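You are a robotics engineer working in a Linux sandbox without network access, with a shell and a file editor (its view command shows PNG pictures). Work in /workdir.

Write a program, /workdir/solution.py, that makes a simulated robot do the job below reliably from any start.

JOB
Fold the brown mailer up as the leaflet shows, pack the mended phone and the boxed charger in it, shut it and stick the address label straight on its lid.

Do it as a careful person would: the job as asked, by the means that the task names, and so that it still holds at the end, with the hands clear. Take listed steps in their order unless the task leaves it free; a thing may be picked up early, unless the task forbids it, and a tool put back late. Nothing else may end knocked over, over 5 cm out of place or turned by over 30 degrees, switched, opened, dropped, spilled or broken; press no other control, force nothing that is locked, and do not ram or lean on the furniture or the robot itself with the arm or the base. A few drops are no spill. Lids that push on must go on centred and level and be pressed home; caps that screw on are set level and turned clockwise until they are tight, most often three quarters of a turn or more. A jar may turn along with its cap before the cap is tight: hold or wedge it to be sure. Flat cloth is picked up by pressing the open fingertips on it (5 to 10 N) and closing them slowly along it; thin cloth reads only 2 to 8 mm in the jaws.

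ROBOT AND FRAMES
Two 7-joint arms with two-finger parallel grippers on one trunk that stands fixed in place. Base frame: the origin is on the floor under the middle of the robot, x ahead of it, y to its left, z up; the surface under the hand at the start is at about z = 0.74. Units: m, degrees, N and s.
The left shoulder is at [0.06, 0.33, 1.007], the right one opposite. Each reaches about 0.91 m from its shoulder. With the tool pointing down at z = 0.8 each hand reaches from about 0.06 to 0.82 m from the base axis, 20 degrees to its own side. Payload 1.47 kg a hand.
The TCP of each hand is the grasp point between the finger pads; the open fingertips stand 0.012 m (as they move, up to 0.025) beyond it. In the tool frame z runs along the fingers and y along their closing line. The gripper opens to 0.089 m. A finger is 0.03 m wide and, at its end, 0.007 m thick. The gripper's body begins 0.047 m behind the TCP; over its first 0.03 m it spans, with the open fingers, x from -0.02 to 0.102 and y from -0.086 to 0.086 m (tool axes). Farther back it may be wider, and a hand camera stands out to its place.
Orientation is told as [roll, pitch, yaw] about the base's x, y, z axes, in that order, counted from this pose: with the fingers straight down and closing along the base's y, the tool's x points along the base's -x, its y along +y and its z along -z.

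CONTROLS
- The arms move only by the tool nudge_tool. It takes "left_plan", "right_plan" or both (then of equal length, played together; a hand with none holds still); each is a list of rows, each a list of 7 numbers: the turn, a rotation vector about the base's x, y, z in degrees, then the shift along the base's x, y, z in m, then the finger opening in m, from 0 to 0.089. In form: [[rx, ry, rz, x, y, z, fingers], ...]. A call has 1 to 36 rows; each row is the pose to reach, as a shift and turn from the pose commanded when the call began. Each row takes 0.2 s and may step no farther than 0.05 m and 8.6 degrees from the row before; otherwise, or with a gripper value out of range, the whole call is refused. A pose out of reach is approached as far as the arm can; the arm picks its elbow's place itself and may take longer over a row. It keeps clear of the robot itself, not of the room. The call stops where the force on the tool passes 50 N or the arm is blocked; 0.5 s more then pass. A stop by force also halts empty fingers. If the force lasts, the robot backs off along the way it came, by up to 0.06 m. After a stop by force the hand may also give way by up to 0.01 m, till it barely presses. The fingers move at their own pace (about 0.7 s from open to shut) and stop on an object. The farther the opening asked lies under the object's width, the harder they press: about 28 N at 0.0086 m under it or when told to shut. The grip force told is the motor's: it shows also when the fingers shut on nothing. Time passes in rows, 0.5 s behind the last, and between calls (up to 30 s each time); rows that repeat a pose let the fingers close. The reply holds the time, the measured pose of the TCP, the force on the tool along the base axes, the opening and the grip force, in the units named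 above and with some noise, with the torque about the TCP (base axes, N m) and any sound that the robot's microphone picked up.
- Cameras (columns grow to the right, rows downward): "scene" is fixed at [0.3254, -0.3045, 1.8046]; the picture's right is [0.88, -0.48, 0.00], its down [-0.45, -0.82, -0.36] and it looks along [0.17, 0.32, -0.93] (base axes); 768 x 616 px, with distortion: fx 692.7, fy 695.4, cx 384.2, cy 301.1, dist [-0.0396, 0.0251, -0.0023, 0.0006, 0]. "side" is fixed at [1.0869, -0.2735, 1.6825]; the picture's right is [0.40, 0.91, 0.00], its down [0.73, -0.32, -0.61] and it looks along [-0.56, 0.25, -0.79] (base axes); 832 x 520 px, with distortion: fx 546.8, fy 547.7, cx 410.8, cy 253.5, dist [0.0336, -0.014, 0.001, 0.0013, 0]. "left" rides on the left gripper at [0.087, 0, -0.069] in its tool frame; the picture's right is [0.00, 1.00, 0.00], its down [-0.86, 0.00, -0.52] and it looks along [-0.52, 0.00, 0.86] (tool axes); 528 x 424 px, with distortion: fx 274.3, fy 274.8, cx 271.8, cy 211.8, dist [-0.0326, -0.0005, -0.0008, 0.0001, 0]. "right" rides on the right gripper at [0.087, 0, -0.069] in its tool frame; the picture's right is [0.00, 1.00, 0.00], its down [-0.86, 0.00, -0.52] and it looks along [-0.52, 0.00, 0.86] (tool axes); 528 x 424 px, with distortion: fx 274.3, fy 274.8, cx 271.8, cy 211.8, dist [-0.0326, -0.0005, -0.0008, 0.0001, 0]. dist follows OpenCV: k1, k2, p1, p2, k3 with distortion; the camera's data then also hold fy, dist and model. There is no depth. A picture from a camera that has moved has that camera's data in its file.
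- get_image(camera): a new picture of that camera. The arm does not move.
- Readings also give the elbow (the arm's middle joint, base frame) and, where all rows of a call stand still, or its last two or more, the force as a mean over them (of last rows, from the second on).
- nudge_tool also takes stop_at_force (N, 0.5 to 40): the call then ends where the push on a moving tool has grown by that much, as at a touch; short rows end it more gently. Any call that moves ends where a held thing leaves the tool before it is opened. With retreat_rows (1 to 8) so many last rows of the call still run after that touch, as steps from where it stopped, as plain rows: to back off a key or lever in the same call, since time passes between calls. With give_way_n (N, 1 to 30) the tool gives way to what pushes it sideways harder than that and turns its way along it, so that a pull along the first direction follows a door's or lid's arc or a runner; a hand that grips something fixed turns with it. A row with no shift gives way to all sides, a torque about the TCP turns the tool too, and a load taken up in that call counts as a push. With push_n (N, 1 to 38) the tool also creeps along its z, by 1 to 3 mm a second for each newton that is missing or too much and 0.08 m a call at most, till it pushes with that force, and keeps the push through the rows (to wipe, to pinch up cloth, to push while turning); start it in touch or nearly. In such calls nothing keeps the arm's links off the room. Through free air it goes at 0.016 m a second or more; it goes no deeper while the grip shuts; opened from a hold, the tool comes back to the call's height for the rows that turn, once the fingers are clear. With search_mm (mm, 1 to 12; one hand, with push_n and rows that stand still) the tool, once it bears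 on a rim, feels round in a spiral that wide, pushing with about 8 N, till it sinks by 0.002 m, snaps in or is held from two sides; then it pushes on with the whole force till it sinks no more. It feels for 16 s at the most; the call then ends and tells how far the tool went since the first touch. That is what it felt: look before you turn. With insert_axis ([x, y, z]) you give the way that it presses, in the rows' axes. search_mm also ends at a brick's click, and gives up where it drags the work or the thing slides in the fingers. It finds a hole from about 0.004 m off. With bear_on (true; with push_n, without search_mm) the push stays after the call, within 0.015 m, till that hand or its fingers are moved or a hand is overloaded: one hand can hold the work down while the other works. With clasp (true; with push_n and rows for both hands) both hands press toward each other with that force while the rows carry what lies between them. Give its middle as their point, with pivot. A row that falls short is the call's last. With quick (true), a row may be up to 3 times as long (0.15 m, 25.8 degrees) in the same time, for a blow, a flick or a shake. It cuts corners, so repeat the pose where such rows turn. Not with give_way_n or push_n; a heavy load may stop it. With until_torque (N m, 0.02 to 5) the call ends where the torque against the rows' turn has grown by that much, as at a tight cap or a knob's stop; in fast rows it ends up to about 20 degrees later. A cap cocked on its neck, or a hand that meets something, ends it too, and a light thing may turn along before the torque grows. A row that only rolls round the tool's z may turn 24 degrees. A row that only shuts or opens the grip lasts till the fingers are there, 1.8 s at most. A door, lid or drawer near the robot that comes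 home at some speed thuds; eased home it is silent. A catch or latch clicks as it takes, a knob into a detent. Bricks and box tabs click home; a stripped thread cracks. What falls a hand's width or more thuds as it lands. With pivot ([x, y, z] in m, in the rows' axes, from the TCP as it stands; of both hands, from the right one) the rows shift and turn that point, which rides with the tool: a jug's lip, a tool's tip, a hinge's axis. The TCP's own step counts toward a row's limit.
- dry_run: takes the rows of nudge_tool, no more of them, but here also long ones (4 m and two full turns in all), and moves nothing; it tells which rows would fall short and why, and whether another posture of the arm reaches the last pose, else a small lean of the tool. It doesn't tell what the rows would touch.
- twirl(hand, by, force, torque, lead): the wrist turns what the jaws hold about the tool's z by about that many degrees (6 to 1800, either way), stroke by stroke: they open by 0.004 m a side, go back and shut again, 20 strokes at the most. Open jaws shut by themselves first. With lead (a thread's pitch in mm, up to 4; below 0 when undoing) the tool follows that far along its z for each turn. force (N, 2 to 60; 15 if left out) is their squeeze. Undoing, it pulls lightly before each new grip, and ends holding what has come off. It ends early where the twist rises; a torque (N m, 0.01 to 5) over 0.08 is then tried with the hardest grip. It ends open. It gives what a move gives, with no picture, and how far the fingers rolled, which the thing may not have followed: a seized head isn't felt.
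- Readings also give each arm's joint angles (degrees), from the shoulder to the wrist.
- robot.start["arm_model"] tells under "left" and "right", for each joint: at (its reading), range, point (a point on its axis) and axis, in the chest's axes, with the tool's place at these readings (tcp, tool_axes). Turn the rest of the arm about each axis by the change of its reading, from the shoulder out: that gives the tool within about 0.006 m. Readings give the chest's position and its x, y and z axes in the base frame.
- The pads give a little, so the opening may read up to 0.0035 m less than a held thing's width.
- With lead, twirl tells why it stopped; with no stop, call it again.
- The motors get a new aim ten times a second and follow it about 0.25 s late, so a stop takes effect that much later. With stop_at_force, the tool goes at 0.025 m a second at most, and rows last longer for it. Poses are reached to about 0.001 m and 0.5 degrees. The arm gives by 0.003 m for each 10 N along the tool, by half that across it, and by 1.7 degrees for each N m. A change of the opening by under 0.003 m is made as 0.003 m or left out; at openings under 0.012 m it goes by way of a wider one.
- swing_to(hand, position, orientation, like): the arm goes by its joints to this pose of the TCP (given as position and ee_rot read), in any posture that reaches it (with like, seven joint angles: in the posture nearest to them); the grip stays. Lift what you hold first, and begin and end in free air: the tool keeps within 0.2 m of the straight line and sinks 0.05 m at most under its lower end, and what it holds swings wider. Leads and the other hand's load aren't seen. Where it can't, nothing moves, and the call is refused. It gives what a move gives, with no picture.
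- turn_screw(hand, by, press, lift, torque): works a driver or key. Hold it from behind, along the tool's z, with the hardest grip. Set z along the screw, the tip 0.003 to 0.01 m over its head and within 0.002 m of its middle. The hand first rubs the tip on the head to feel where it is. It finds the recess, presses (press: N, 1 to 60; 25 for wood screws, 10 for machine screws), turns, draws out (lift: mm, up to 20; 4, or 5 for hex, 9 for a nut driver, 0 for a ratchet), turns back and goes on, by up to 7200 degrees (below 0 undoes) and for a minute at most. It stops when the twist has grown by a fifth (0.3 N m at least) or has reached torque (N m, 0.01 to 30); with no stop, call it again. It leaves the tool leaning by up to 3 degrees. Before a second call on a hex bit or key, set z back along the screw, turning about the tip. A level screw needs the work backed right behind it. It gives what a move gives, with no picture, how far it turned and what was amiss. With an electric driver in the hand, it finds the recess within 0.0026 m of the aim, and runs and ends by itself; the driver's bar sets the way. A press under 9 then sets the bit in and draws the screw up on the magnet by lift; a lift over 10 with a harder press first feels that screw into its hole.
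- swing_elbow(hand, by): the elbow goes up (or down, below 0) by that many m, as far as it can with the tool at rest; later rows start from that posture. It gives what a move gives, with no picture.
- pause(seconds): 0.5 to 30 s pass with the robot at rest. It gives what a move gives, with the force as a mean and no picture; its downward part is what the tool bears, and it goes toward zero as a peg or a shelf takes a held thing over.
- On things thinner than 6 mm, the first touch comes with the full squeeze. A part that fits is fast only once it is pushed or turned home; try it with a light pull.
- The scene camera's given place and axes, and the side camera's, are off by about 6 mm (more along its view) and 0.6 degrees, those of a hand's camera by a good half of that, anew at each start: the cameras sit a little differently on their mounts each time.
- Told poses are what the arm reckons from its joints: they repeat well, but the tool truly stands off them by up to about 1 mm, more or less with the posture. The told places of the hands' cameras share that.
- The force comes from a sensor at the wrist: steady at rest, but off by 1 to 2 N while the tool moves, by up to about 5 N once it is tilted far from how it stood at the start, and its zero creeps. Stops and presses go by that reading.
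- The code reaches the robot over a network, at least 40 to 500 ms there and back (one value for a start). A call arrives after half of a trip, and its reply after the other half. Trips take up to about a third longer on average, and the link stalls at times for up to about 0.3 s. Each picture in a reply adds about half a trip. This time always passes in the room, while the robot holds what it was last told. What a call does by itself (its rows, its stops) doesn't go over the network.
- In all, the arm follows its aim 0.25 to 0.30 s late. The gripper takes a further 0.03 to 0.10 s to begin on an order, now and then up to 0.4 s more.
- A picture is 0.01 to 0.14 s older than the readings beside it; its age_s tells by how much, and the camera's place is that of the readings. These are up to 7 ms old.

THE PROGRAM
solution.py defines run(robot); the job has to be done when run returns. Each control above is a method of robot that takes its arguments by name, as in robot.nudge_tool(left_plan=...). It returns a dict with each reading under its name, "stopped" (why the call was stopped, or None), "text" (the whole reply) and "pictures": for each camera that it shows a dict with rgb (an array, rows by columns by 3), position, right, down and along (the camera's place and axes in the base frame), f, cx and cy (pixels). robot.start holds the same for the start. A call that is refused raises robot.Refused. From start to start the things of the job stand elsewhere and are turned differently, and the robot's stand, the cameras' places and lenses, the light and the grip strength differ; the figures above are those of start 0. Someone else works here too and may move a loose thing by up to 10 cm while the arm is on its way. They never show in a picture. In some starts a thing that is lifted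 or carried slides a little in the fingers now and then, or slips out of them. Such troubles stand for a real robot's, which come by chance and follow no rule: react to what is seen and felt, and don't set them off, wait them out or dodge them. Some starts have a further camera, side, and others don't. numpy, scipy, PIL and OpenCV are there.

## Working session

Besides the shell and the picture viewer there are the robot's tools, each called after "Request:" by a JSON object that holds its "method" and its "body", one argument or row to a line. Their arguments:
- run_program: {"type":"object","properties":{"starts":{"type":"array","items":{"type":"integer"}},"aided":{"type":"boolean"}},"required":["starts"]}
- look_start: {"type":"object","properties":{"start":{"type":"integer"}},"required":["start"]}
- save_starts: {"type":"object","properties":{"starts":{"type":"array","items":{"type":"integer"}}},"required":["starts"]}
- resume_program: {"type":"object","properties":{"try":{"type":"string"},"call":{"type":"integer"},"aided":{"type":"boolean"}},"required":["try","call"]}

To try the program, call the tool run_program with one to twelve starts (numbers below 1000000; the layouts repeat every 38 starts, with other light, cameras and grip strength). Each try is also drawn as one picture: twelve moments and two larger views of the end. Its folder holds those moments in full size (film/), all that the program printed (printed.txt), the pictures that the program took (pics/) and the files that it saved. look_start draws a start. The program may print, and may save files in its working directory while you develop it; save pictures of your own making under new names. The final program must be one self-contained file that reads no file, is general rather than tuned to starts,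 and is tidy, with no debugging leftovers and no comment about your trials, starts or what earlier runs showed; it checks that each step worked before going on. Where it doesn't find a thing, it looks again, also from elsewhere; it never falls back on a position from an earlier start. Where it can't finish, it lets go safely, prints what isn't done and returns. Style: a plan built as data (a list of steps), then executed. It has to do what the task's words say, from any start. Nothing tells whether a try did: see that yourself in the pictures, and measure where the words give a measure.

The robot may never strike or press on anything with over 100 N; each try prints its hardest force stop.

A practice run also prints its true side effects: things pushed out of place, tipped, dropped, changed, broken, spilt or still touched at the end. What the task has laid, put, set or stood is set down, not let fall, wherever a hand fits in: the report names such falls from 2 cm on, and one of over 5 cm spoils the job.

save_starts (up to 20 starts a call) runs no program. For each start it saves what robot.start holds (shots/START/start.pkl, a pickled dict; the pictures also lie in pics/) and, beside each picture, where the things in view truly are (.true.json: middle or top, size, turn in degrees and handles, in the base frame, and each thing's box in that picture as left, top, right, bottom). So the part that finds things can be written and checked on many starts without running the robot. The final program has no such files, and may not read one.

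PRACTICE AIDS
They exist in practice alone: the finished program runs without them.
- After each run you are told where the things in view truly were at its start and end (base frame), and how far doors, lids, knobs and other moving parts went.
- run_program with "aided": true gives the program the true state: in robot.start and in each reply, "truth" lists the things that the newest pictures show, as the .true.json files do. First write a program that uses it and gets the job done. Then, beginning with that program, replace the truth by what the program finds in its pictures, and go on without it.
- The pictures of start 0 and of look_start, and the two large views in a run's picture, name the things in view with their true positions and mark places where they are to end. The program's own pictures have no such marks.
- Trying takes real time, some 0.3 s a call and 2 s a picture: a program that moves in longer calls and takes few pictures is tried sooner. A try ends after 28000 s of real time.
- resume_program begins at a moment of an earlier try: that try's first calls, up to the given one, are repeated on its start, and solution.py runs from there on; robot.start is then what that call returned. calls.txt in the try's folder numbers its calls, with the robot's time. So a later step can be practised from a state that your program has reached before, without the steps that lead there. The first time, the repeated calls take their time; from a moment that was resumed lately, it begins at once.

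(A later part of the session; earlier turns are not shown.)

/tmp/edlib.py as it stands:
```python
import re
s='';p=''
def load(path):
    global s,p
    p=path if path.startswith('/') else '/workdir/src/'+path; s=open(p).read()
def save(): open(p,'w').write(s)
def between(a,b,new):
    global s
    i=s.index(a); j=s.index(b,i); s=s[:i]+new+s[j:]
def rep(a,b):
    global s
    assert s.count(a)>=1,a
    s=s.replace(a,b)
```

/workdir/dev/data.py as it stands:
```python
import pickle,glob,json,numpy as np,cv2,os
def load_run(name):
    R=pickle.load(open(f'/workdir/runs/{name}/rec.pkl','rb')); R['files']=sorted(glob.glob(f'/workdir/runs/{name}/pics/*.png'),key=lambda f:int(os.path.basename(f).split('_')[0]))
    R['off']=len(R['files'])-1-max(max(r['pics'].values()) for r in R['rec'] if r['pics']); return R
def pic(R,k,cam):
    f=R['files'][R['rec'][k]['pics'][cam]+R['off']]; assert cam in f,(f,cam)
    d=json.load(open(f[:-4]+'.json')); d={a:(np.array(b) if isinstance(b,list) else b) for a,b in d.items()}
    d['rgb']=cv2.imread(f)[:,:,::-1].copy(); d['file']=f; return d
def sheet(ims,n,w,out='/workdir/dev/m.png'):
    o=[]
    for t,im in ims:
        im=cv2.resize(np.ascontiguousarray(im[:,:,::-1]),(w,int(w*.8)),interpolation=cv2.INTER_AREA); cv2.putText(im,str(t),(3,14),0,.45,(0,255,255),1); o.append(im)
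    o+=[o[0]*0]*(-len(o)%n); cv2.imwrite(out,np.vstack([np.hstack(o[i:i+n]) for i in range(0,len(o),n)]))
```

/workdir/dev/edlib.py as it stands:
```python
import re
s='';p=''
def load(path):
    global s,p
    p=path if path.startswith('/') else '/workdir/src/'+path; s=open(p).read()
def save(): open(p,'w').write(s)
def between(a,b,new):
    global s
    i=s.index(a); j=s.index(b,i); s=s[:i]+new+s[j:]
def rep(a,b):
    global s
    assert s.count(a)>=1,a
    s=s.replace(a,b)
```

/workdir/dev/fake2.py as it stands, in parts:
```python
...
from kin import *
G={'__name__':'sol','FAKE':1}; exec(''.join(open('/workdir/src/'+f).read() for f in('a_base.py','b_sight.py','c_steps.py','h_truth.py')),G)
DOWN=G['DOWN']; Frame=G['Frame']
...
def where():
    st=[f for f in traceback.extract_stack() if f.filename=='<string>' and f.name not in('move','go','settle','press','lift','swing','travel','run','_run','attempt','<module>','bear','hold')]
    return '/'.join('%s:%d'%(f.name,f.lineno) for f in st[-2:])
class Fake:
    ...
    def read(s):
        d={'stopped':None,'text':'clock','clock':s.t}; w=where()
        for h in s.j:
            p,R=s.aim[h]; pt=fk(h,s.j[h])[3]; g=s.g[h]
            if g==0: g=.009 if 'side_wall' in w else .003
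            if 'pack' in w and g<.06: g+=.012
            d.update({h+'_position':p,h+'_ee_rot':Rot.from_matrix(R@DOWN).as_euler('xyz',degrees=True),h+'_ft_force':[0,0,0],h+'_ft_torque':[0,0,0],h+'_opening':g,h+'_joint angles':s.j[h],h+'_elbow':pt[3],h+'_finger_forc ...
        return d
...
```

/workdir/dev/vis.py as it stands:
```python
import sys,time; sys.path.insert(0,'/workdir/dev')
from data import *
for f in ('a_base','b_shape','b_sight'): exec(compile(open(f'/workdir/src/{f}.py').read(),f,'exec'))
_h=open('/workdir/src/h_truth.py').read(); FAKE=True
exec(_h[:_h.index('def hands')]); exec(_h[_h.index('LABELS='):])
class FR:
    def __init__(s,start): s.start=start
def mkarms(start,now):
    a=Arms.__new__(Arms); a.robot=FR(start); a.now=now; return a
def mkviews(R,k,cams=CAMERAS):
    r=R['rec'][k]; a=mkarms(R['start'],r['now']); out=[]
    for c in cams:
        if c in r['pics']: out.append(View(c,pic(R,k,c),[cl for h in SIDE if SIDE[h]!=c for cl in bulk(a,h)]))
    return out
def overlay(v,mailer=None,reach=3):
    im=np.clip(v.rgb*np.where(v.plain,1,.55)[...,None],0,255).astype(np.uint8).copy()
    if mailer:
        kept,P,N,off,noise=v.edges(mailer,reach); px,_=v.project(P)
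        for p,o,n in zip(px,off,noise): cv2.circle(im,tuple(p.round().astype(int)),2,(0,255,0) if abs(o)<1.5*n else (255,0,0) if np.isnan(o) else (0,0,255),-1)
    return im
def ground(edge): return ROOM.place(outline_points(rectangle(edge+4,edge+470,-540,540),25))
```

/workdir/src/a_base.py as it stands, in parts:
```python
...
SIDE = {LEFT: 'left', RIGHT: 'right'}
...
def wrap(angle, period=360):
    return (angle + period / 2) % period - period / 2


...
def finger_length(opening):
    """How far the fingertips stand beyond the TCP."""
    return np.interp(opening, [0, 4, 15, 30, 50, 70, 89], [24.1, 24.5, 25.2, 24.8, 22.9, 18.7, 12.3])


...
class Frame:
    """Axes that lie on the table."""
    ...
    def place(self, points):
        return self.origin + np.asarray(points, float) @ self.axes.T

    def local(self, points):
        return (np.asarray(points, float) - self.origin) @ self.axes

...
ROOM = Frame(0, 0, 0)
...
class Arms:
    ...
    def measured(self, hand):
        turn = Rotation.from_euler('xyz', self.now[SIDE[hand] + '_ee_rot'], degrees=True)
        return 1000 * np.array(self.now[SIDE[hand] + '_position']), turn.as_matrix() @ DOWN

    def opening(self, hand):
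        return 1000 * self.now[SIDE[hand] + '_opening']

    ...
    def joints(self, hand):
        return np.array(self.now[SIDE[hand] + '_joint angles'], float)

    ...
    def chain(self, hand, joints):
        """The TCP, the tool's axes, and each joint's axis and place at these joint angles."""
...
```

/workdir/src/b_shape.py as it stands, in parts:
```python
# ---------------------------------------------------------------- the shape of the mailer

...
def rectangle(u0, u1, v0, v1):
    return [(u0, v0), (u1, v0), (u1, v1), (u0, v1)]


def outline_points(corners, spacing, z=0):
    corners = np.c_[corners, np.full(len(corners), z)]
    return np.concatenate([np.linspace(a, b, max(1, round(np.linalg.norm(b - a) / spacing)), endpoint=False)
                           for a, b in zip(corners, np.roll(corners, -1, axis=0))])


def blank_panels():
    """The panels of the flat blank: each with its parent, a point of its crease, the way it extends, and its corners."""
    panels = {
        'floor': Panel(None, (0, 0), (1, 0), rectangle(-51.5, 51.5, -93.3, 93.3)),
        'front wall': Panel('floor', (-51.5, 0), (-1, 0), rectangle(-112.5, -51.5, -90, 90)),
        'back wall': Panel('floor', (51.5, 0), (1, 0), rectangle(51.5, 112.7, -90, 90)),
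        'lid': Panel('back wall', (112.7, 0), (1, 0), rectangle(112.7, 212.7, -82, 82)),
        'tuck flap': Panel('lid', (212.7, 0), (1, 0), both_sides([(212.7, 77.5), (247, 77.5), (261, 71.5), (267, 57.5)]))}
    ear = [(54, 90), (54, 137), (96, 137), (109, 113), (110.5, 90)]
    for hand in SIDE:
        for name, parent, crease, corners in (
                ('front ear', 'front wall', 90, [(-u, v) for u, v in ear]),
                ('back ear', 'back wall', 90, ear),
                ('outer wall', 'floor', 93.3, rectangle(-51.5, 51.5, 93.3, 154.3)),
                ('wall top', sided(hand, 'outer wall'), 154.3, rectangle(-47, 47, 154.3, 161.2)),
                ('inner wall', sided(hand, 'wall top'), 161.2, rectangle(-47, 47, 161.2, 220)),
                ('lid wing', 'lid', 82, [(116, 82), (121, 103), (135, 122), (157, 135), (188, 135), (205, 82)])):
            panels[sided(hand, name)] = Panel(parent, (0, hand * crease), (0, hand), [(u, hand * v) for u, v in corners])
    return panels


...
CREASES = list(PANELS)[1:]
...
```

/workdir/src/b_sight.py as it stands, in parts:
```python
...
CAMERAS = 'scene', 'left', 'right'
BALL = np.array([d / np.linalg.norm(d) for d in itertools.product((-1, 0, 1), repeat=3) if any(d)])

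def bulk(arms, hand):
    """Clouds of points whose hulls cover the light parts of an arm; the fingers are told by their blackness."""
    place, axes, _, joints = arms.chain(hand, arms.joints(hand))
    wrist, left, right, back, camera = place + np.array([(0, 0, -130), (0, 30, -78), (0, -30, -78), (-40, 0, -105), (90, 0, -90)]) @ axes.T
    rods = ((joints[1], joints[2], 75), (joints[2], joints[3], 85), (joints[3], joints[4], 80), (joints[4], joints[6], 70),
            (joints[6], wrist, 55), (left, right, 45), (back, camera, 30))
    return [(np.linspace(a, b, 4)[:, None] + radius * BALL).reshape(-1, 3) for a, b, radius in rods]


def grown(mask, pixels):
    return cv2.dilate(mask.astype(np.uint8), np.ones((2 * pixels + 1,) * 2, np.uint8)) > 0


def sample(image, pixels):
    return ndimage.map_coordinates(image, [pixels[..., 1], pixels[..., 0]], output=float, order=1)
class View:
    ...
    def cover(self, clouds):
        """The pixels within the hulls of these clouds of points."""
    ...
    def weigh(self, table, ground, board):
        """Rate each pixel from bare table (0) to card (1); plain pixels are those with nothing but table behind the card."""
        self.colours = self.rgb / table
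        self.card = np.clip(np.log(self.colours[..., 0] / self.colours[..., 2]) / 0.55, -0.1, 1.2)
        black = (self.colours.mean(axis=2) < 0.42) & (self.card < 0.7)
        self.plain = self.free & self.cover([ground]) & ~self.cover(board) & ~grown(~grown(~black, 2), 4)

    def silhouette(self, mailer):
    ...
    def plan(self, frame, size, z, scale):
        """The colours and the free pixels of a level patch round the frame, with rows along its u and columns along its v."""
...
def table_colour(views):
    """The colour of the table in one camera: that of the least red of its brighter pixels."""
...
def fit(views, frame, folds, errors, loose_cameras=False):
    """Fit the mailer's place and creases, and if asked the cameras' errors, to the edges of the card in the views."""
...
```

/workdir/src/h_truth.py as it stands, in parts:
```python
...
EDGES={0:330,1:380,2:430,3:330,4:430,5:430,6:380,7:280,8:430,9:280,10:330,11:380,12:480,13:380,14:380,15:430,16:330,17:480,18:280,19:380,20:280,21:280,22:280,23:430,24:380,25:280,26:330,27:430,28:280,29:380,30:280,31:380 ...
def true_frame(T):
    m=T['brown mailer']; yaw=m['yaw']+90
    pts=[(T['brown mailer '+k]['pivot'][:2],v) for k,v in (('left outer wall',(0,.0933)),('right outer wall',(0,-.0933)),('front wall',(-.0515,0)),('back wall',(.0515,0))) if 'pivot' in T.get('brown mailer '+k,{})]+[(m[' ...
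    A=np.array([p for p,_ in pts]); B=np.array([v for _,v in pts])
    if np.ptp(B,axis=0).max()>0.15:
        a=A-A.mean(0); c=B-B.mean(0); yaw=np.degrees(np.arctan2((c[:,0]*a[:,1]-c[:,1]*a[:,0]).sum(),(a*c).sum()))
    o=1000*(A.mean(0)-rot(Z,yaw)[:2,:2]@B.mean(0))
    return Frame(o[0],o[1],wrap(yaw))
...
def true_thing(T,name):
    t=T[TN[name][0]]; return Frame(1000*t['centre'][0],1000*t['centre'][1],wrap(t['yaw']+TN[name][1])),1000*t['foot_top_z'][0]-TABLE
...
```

```bash
cd /workdir; cat > /tmp/e.py <<'E'
exec(open('/workdir/dev/edlib.py').read())
load('b_shape.py')
rep("rectangle(112.7, 212.7, -82, 82)","rectangle(112.7, 212.7, -83, 83)")
rep("(96, 137), (109, 113)","(95, 137), (109, 113)")
rep("rectangle(-51.5, 51.5, 93.3, 154.3)","rectangle(-53, 53, 93.3, 154.3)")
rep("rectangle(-51.5, 51.5, -93.3, 93.3)","rectangle(-52.5, 52.5, -94, 94)")
rep("rectangle(-47, 47, 154.3, 161.2)","rectangle(-48.7, 48.7, 154.3, 161.2)")
rep("rectangle(-47, 47, 161.2, 220)","[(-48.6, 161.2), (48.6, 161.2), (45.8, 220), (-45.8, 220)]")
rep("[(116, 82), (121, 103), (135, 122), (157, 135), (188, 135), (205, 82)]","[(114.5, 82), (121, 101), (137, 120), (157, 134), (187, 134), (206, 82)]")
rep("the shape of the mailer","the shapes of the things")
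s+='''# A thing's top is painted with patches (u0, u1, v0, v1, colour); colours are shares of the table's.
Thing = namedtuple('Thing', 'size patches')
BARE, WHITE, BLACK, SLATE = (1, 1, 1), (1.45, 1.45, 1.45), (0.25, 0.25, 0.25), (0.45, 0.47, 0.5)
YELLOW, ORANGE, TEAL, BROWN = (1.05, 0.9, 0.5), (1.45, 1.2, 0.6), (0.45, 0.85, 0.9), (1.15, 0.93, 0.68)
THINGS = {
    'phone': Thing((128, 58, 16), [(-64, 64, -29, 29, TEAL), (-57, 58, -25, 25, BLACK), (-37, -23, -18, 18, WHITE)]),
    'charger': Thing((70, 36, 20), [(-35, 35, -18, 18, WHITE), (-35, -26, -18, 18, ORANGE)]),
    'board': Thing((106, 260, 6), [(-53, 53, -130, 130, YELLOW), (-29, 29, -9, 119, BLACK), (-26, 35, -80, -44, WHITE),
                                   (-44, 26, -123, -99, WHITE)]),
    'feeder': Thing((140, 120, 75), [(-40, 70, -60, 60, SLATE), (-70, -24, -44.5, 44.5, WHITE)]),
    'label': Thing((46, 89, 0), [(-23, 23, -44.5, 44.5, WHITE)])}


def painted(thing, surround, scale):
    """A picture of a thing's top with a narrow border of what it lies on."""
    counts = [int((length + 14) / scale) for length in thing.size[:2]]
    u, v = ((np.arange(count) - (count - 1) / 2) * scale for count in counts)
    image = np.tile(np.float32(surround), (*counts, 1))
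    for u0, u1, v0, v1, colour in thing.patches:
        share = np.outer(*(np.clip(np.minimum(t - low, high - t) / scale + 0.5, 0, 1) for t, low, high in ((u, u0, u1), (v, v0, v1))))
        image += share[..., None] * (colour - image)
    return image


'''
save()
load('b_sight.py')
rep("(joints[2], joints[3], 85), (joints[3], joints[4], 80)","(joints[2], joints[3], 95), (joints[3], joints[4], 90)")
s+='''def spot(views, thing, around, z, surround, reach, turn):
    """The place within this reach and turn of the frame where a thing's top at height z fits the views best, and how well."""
    for scale, yaw_step in ((4 if reach > 130 else 2.5, 7.5), (1.5, 2), (0.7, 0.5)):
        pattern, border, best = painted(thing, surround, scale), int(reach / scale), (-1, around)
        size = (np.array(pattern.shape[:2]) + 2 * border) * scale
        for yaw in around.yaw + np.arange(-turn, turn + 0.1, yaw_step):
            frame, total, weights = Frame(around.x, around.y, yaw), np.zeros((2 * border + 1,) * 2), 0.05
            for view in views:
                colours, free = view.plan(frame, size, z, scale)
                if free.any():
                    share = cv2.matchTemplate(free.astype(np.float32), np.ones(pattern.shape[:2], np.float32), cv2.TM_CCORR)
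                    weight = (share / pattern[..., 0].size) ** 6 * view.f / np.linalg.norm(frame.place(z * Z) - view.eye)
                    total += weight * cv2.matchTemplate(colours, pattern, cv2.TM_CCOEFF_NORMED)
                    weights = weights + weight
            scores = total / weights
            if scores.max() > best[0]:
                shift = (np.array(np.unravel_index(np.argmax(scores), scores.shape)) - border) * scale
                best = scores.max(), Frame(*frame.place((*shift, 0))[:2], yaw)
        (score, around), reach, turn = best, 2.5 * scale, yaw_step * 0.8
    return around, score


'''
save()
E
python3 /tmp/e.py
cat >> dev/vis.py <<'E'
def ground(edge): return ROOM.place(outline_points(rectangle(edge+4,edge+540,-540,540),25))
def calibrated(R,run):
    V=[v for k in range(5) if R['rec'][k]['kind']=='survey' or k==4 for v in mkviews(R,k)]
    col={c:table_colour([v for v in V if v.camera==c]) for c in CAMERAS}
    e=EDGES[int(run.split('start')[1])%38]
    for v in V: v.weigh(col[v.camera],ground(e),[])
    T={}
    for r in R['rec'][:5]: T.update(r['truth'])
    f=fit(V,true_frame(T),dict.fromkeys(CREASES,0),np.zeros((3,6)),True)
    return V,col,e,f,T
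RUNS=['083_start0','083_start1','083_start12','083_start22','084_start49','084_start50','084_start54','084_start60']
def true_board(T):
    p,c=[1000*np.array(T[x]['centre']) for x in('mended phone','boxed charger')]; b=p+(c-p)*55/117; return Frame(b[0],b[1],T['mended phone']['yaw'])
def err(F,G,per=360): d=G.local(F.origin); return '%.1f %.1f %.1f'%(d[0],d[1],wrap(F.yaw-G.yaw,per))
E
cat > /tmp/t.py <<'E'
exec(open('/workdir/dev/vis.py').read())
MIX=(1.02,.94,.7)
for run in RUNS:
    R=load_run(run); V,col,e,f,T=calibrated(R,run); t=time.time(); o=run+' fit '+err(f.frame,true_frame(T))
    S=[v for v in V if v.camera=='scene']
    for VV in (V,):
        B,sb=spot(VV,THINGS['board'],Frame(600,-300,0),10,BARE,280,180); t1=time.time()
        Fe,sf=spot(VV,THINGS['feeder'],Frame(600,300,0),75,BARE,280,60)
        L,sl=spot(VV,THINGS['label'],Frame(*Fe.place((-47,0,0))[:2],Fe.yaw),75,(.6,.6,.6),12,8); t2=time.time()
        P,sp=spot(VV,THINGS['phone'],B,22,MIX,125,180); C,sc=spot(VV,THINGS['charger'],B,26,MIX,125,180)
        print(o,'| B %s %.2f | Fe %.2f L %s %.2f | P %s %.2f | C %s %.2f'%(err(B,true_board(T)),sb,sf,err(L,true_thing(T,'label')[0]),sl,err(P,true_thing(T,'phone')[0]),sp,err(C,true_thing(T,'charger')[0]),sc),'t %.1f %.1f %.1f'%(t1-t,t2-t1,time.time()-t2))
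E
python3 /tmp/t.py
```

```text
083_start0 fit -0.1 0.9 0.1 | B 176.9 254.3 -3.1 0.54 | Fe 0.80 L 0.0 0.8 -0.2 0.79 | P 190.3 -170.5 -91.2 0.40 | C 242.9 243.7 -100.7 0.54 t 3.6 1.7 2.4
083_start1 fit 0.6 0.2 -0.3 | B 0.4 1.4 0.4 0.61 | Fe 0.80 L 1.9 0.6 0.3 0.73 | P 0.6 -0.9 -0.2 0.77 | C 0.0 0.9 -0.2 0.88 t 3.3 1.5 3.0
083_start12 fit 1.6 -1.4 0.3 | B -2.7 2.7 -0.1 0.66 | Fe 0.77 L -0.9 1.1 0.3 0.65 | P 2.6 3.1 -0.2 0.82 | C -3.0 1.7 1.3 0.87 t 3.3 1.6 2.5
083_start22 fit -0.2 0.0 -0.1 | B -5.2 108.4 -175.6 0.56 | Fe 0.80 L -0.4 -0.1 0.3 0.75 | P -0.6 -0.3 -0.2 0.77 | C 11.9 -1.8 -138.2 0.47 t 3.3 1.6 2.8
084_start49 fit 0.6 0.1 -0.0 | B -1.5 0.2 -0.6 0.60 | Fe 0.82 L 1.0 0.6 -0.7 0.81 | P 0.1 -0.5 -0.2 0.68 | C 0.7 0.5 -0.2 0.85 t 3.4 1.6 3.1
084_start50 fit 0.5 -0.1 -0.2 | B 1.3 2.2 -0.1 0.61 | Fe 0.79 L 0.6 0.9 0.3 0.68 | P -0.5 -0.1 0.3 0.80 | C 0.2 -0.7 0.3 0.86 t 3.2 1.5 2.4
084_start54 fit -0.1 -1.0 -0.2 | B -0.3 0.3 -2.6 0.58 | Fe 0.66 L 76.6 200.8 -80.2 0.32 | P 1.3 -0.9 -0.7 0.80 | C 1.8 0.1 0.8 0.76 t 3.1 1.3 2.5
084_start60 fit -0.0 0.5 -0.3 | B -0.0 108.9 -179.1 0.62 | Fe 0.83 L 0.8 0.5 0.3 0.76 | P 0.3 0.2 -0.2 0.76 | C -80.2 287.7 -21.7 0.41 t 3.2 1.6 2.7
```

```bash
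cd /workdir; cat > /tmp/e.py <<'E'
exec(open('/workdir/dev/edlib.py').read())
load('b_sight.py')
between('def bulk','def grown','''def bulk(arms, hand):
    """Clouds of points whose hulls cover an arm: first its two fingers, then the rest."""
    (place, axes), joints, half = arms.measured(hand), arms.chain(hand, arms.joints(hand))[3], arms.opening(hand) / 2
    tip = finger_length(2 * half)
    finger = np.array([(x, y, z) for x in (-19, 19) for y, z in (
        (half - 3, tip + 3), (half + 11, tip + 3), (half - 3, tip - 42), (half + 20, tip - 12), (56 + 0.7 * half, tip - 55), (0, -52), (56, -60))])
    wrist, left, right, back, camera = place + np.array([(0, 0, -130), (0, 30, -78), (0, -30, -78), (-40, 0, -105), (90, 0, -90)]) @ axes.T
    rods = ((joints[1], joints[2], 75), (joints[2], joints[3], 95), (joints[3], joints[4], 90), (joints[4], joints[6], 70),
            (joints[6], wrist, 55), (left, right, 45), (back, camera, 30))
    return ([place + (finger * (1, side, 1)) @ axes.T for side in (1, -1)]
            + [(np.linspace(a, b, 4)[:, None] + radius * BALL).reshape(-1, 3) for a, b, radius in rods])


''')
rep('''        black = (self.colours.mean(axis=2) < 0.42) & (self.card < 0.7)
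        self.plain = self.free & self.cover([ground]) & ~self.cover(board) & ~grown(~grown(~black, 2), 4)
''','''        self.plain = self.free & self.cover([ground]) & ~self.cover(board)
''')
rep("cv2.matchTemplate(colours, pattern, cv2.TM_CCOEFF_NORMED)","cv2.matchTemplate(colours @ HUES, pattern @ HUES, cv2.TM_CCOEFF_NORMED)")
rep("np.zeros((2 * border + 1,) * 2), 0.05","np.zeros((2 * border + 1,) * 2), 0.1")
rep("BALL = ","HUES = np.float32([(0.2, 0.4, 0.2), (1, -1, 0), (0, 1, -1)]).T\nBALL = ")
save()
load('/workdir/dev/vis.py')
rep("[cl for h in SIDE if SIDE[h]!=c for cl in bulk(a,h)]","[cl for h in SIDE for cl in bulk(a,h)[:2 if SIDE[h]==c else None]]")
save()
E
python3 /tmp/e.py
cat > /tmp/t.py <<'E'
exec(open('/workdir/dev/vis.py').read())
MIX=(1.02,.94,.65); ims=[]
for run in RUNS:
    R=load_run(run); V,col,e,f,T=calibrated(R,run); t=time.time(); o=run+' fit '+err(f.frame,true_frame(T))
    VV=V
    B,sb=spot(VV,THINGS['board'],Frame(600,-300,0),10,BARE,280,180); t1=time.time()
    Fe,sf=spot(VV,THINGS['feeder'],Frame(600,300,0),75,BARE,280,60)
    L,sl=spot(VV,THINGS['label'],Frame(*Fe.place((-47,0,0))[:2],Fe.yaw),75,(.6,.6,.6),12,8); t2=time.time()
    P,sp=spot(VV,THINGS['phone'],B,22,MIX,125,180); C,sc=spot(VV,THINGS['charger'],B,26,MIX,125,180)
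    print(o,'| B %s %.2f | Fe %.2f L %s %.2f | P %s %.2f | C %s %.2f'%(err(B,true_board(T)),sb,sf,err(L,true_thing(T,'label')[0]),sl,err(P,true_thing(T,'phone')[0]),sp,err(C,true_thing(T,'charger')[0]),sc),'t %.1f %.1f %.1f'%(t1-t,t2-t1,time.time()-t2))
    if run=='084_start54':
        ims+=[(v.camera,np.clip(v.rgb*np.where(v.free,1,[1,1,3])[...,:] if 0 else v.rgb+np.where(v.free,0,80)[...,None]*np.array([0,0,1]),0,255).astype(np.uint8)) for v in V]
        for k in (22,26):
            ims+=[(v.camera,np.clip(v.rgb+np.where(v.free,0,80)[...,None]*np.array([0,0,1]),0,255).astype(np.uint8)) for v in mkviews(R,k,('left','right'))]
sheet(ims,4,390)
E
python3 /tmp/t.py
```

```text
083_start0 fit -0.1 0.9 0.1 | B -0.5 -1.1 -0.1 0.60 | Fe 0.74 L 0.0 0.5 -0.7 0.80 | P -1.2 -0.3 -0.2 0.80 | C 0.2 -1.6 0.8 0.84 t 3.4 1.6 2.8
083_start1 fit 0.6 0.2 -0.3 | B 0.4 -0.1 -0.6 0.64 | Fe 0.75 L 1.9 0.6 0.3 0.72 | P 0.5 -1.1 -0.2 0.74 | C -0.4 0.9 -0.2 0.85 t 3.5 1.6 3.0
083_start12 fit 1.6 -1.4 0.3 | B -2.7 2.7 0.4 0.74 | Fe 0.74 L -0.2 0.4 0.8 0.72 | P 1.9 2.9 0.3 0.79 | C -2.5 2.4 0.3 0.82 t 3.3 1.6 2.5
083_start22 fit -0.3 0.0 -0.1 | B -0.4 -1.0 0.4 0.65 | Fe 0.66 L 165.5 113.2 33.3 0.25 | P -1.3 -0.8 -0.2 0.76 | C 0.3 -0.4 0.3 0.78 t 3.5 1.3 2.9
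084_start49 fit 0.6 0.1 -0.0 | B -2.2 0.2 -0.6 0.60 | Fe 0.80 L 1.0 0.3 -0.7 0.79 | P 0.1 0.3 0.3 0.66 | C -0.0 0.5 0.3 0.83 t 3.6 1.6 3.1
084_start50 fit 0.5 -0.1 -0.2 | B -0.1 -0.5 0.4 0.69 | Fe 0.80 L 1.3 0.4 0.3 0.78 | P -2.4 0.3 0.3 0.80 | C 0.1 -0.8 -0.2 0.81 t 3.3 1.6 2.6
084_start54 fit -0.1 -1.1 -0.2 | B 0.5 0.3 -1.6 0.44 | Fe 0.67 L -1.2 -1.3 0.3 0.76 | P 1.3 -1.4 -0.7 0.73 | C 1.2 0.2 -0.2 0.72 t 3.4 1.6 2.7
084_start60 fit -0.0 0.5 -0.3 | B 0.6 0.7 -0.6 0.74 | Fe 0.79 L 1.0 0.2 0.3 0.75 | P -0.4 -0.3 -0.2 0.73 | C -0.5 0.5 -0.2 0.82 t 3.6 1.8 3.0
```

View /workdir/dev/m.png

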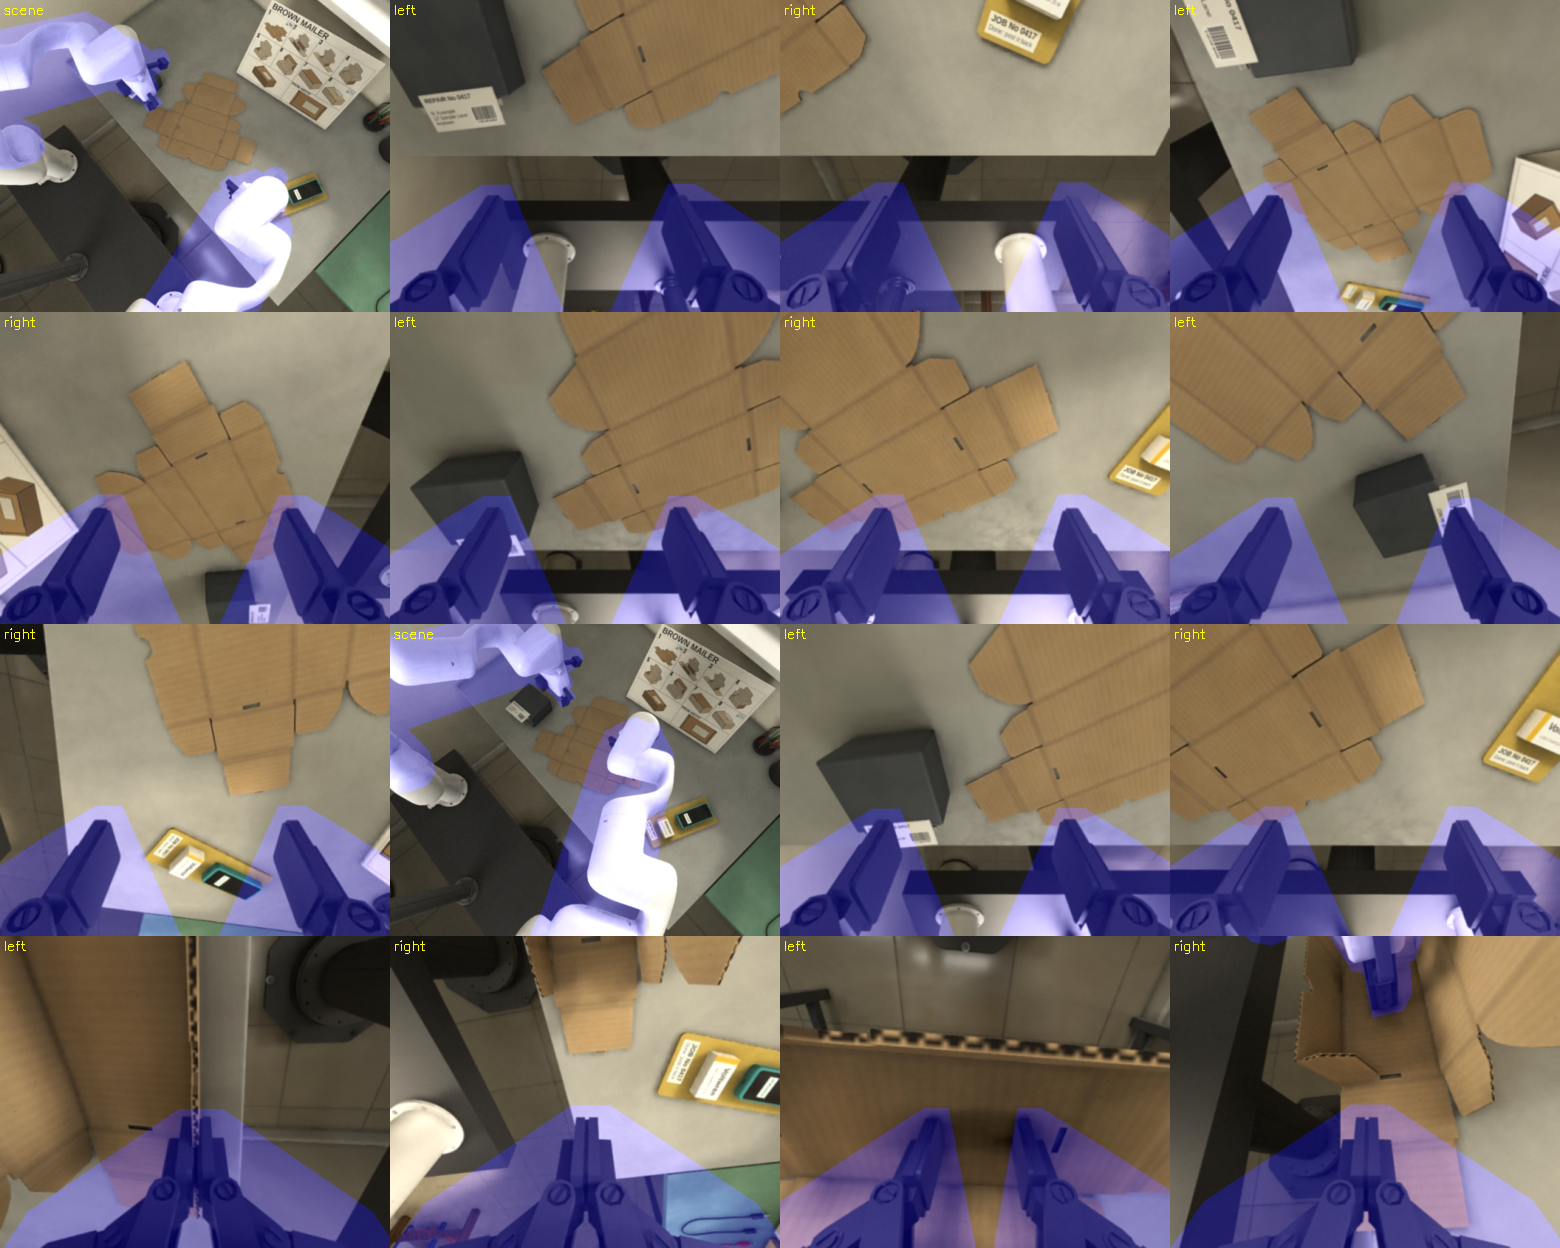

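```bash
cd /workdir; cat > /tmp/e.py <<'E'
exec(open('/workdir/dev/edlib.py').read())
load('b_sight.py')
between('def bulk','def grown','''def finger_clouds(arms, hand):
    """Clouds of points whose hulls cover the pads and links of a hand's fingers."""
    (place, axes), half = arms.measured(hand), arms.opening(hand) / 2
    pad, link = ((-2, 2), (9, 2), (16, -12), (16, -42), (-2, -42)), ((2, -32), (20, -32), (52, -60), (-half, -72))
    return [place + np.array([(x, side * (half + y), finger_length(2 * half) + z) for x in (-17, 17) for y, z in part]) @ axes.T
            for side in (1, -1) for part in (pad, link)]


def arm_clouds(arms, hand):
    """Clouds of points whose hulls cover an arm down to the body of its hand."""
    place, axes, hinges, (_, shoulder, upper, elbow, wrist, _, _) = arms.chain(hand, arms.joints(hand))
    fore = wrist + hinges[4] * ((elbow - wrist) @ hinges[4])
    top, flange, left, right, back, camera = place + np.array([
        (0, 0, -270), (0, 0, -130), (0, 30, -78), (0, -30, -78), (-40, 0, -105), (90, 0, -90)]) @ axes.T
    rods = ((shoulder, upper, 75), (upper, elbow, 85), (elbow, fore, 75), (fore, wrist, 70), (wrist, top, 60), (top, flange, 52),
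            (left, right, 45), (back, camera, 30))
    return [(np.linspace(a, b, 4)[:, None] + radius * BALL).reshape(-1, 3) for a, b, radius in rods]


''')
between('def spot','    return around, score','''def likeness(colours, free, pattern):
    """For each place of the pattern in the picture: how alike the two are in form and contrast, and what share is free."""
    def means(image):
        rows, columns = pattern.shape[:2]
        return cv2.blur(image, (columns, rows), anchor=(0, 0))[:1 - rows, :1 - columns]

    image, pattern = colours @ HUES, (pattern - pattern.mean(axis=(0, 1))) @ HUES
    shared = cv2.matchTemplate(image, pattern, cv2.TM_CCORR) / pattern[..., 0].size
    spread = np.sum(means(image ** 2) - means(image) ** 2 + np.mean(pattern ** 2, axis=(0, 1)), axis=2)
    return 2 * shared / spread, means(free.astype(np.float32))


def spot(views, thing, around, z, surround, reach, turn):
    """The place within this reach and turn of the frame where a thing's top at height z fits the views best, and how well."""
    for scale, yaw_step in ((4 if reach > 130 else 2.5, 7.5), (1.5, 2), (0.7, 0.5)):
        pattern, border, best = painted(thing, surround, scale), int(reach / scale), (-1, around)
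        size = (np.array(pattern.shape[:2]) + 2 * border) * scale
        for yaw in around.yaw + np.arange(-turn, turn + 0.1, yaw_step):
            frame, total, weights = Frame(around.x, around.y, yaw), 0, 0.1
            for view in views:
                alike, share = likeness(*view.plan(frame, size, z, scale), pattern)
                weight = share ** 6 * view.f / np.linalg.norm(frame.place(z * Z) - view.eye)
                total, weights = total + weight * alike, weights + weight
            scores = total / weights
            if scores.max() > best[0]:
                shift = (np.array(np.unravel_index(np.argmax(scores), scores.shape)) - border) * scale
                best = scores.max(), Frame(*frame.place((*shift, 0))[:2], yaw)
        (score, around), reach, turn = best, 2.5 * scale, yaw_step * 0.8
''')
save()
load('/workdir/dev/vis.py')
rep("[cl for h in SIDE for cl in bulk(a,h)[:2 if SIDE[h]==c else None]]","[cl for h in SIDE for cl in finger_clouds(a,h)+(arm_clouds(a,h) if SIDE[h]!=c else [])]")
s+='''def blue(v): return np.clip(v.rgb*np.where(v.free[...,None],1,np.array([.6,.6,1]))+np.where(v.free,0,60)[...,None]*np.array([0,0,1]),0,255).astype(np.uint8)
'''
save()
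load('/tmp/t.py')
between("    if run=='084_start54'","sheet(",'''    ims+=[(run,blue(mkviews(R,k,('scene',))[0])) for k in ([min(26,len(R['rec'])-1)])]
    if run=='084_start54': ims+=[(run,blue(v)) for k in (1,22) for v in mkviews(R,k,('left','right'))]
''')
save()
E
python3 /tmp/e.py; python3 /tmp/t.py
```

```text
083_start0 fit -0.1 0.9 0.1 | B -0.4 -1.1 0.4 0.57 | Fe 0.77 L 0.0 0.3 -0.7 0.79 | P -1.2 0.1 0.3 0.73 | C 0.0 -1.6 0.8 0.82 t 3.4 1.7 3.7
083_start1 fit 0.6 0.2 -0.3 | B 0.4 -0.1 -0.1 0.61 | Fe 0.74 L 2.5 0.7 0.3 0.70 | P 0.5 -1.3 -0.2 0.73 | C 0.2 0.9 -0.7 0.84 t 3.5 1.8 3.8
083_start12 fit 1.6 -1.4 0.3 | B -3.4 2.7 0.4 0.68 | Fe 0.71 L -0.2 0.4 0.8 0.69 | P 1.9 2.9 0.3 0.76 | C -2.5 1.7 1.3 0.82 t 3.6 1.8 3.7
083_start22 fit -0.3 0.0 -0.1 | B -0.4 -1.0 -0.1 0.58 | Fe 0.74 L -0.4 0.2 0.3 0.72 | P -0.6 -1.0 -0.2 0.71 | C -0.2 0.3 -0.2 0.77 t 3.6 1.8 3.7
084_start49 fit 0.6 0.1 -0.0 | B -2.2 0.2 -0.6 0.60 | Fe 0.79 L 1.0 -0.1 -0.7 0.79 | P 0.1 0.2 0.3 0.65 | C 0.7 0.5 0.3 0.81 t 3.6 1.9 3.8
084_start50 fit 0.5 -0.1 -0.2 | B -0.1 -0.5 -0.1 0.61 | Fe 0.78 L 1.3 0.4 0.3 0.71 | P -1.3 -0.2 0.3 0.75 | C 0.2 -0.8 -0.2 0.78 t 3.6 1.8 3.8
084_start54 fit -0.1 -1.1 -0.2 | B -2.9 -0.6 -1.6 0.51 | Fe 0.66 L -0.6 -1.3 -0.2 0.73 | P 1.3 -0.6 -0.2 0.71 | C 1.1 0.2 -0.2 0.73 t 3.5 1.8 3.8
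084_start60 fit -0.0 0.5 -0.3 | B 0.6 -0.0 -0.6 0.72 | Fe 0.79 L 1.0 0.5 0.3 0.73 | P -0.3 -0.3 -0.2 0.72 | C -0.5 0.6 -0.7 0.80 t 3.7 1.9 3.8
```

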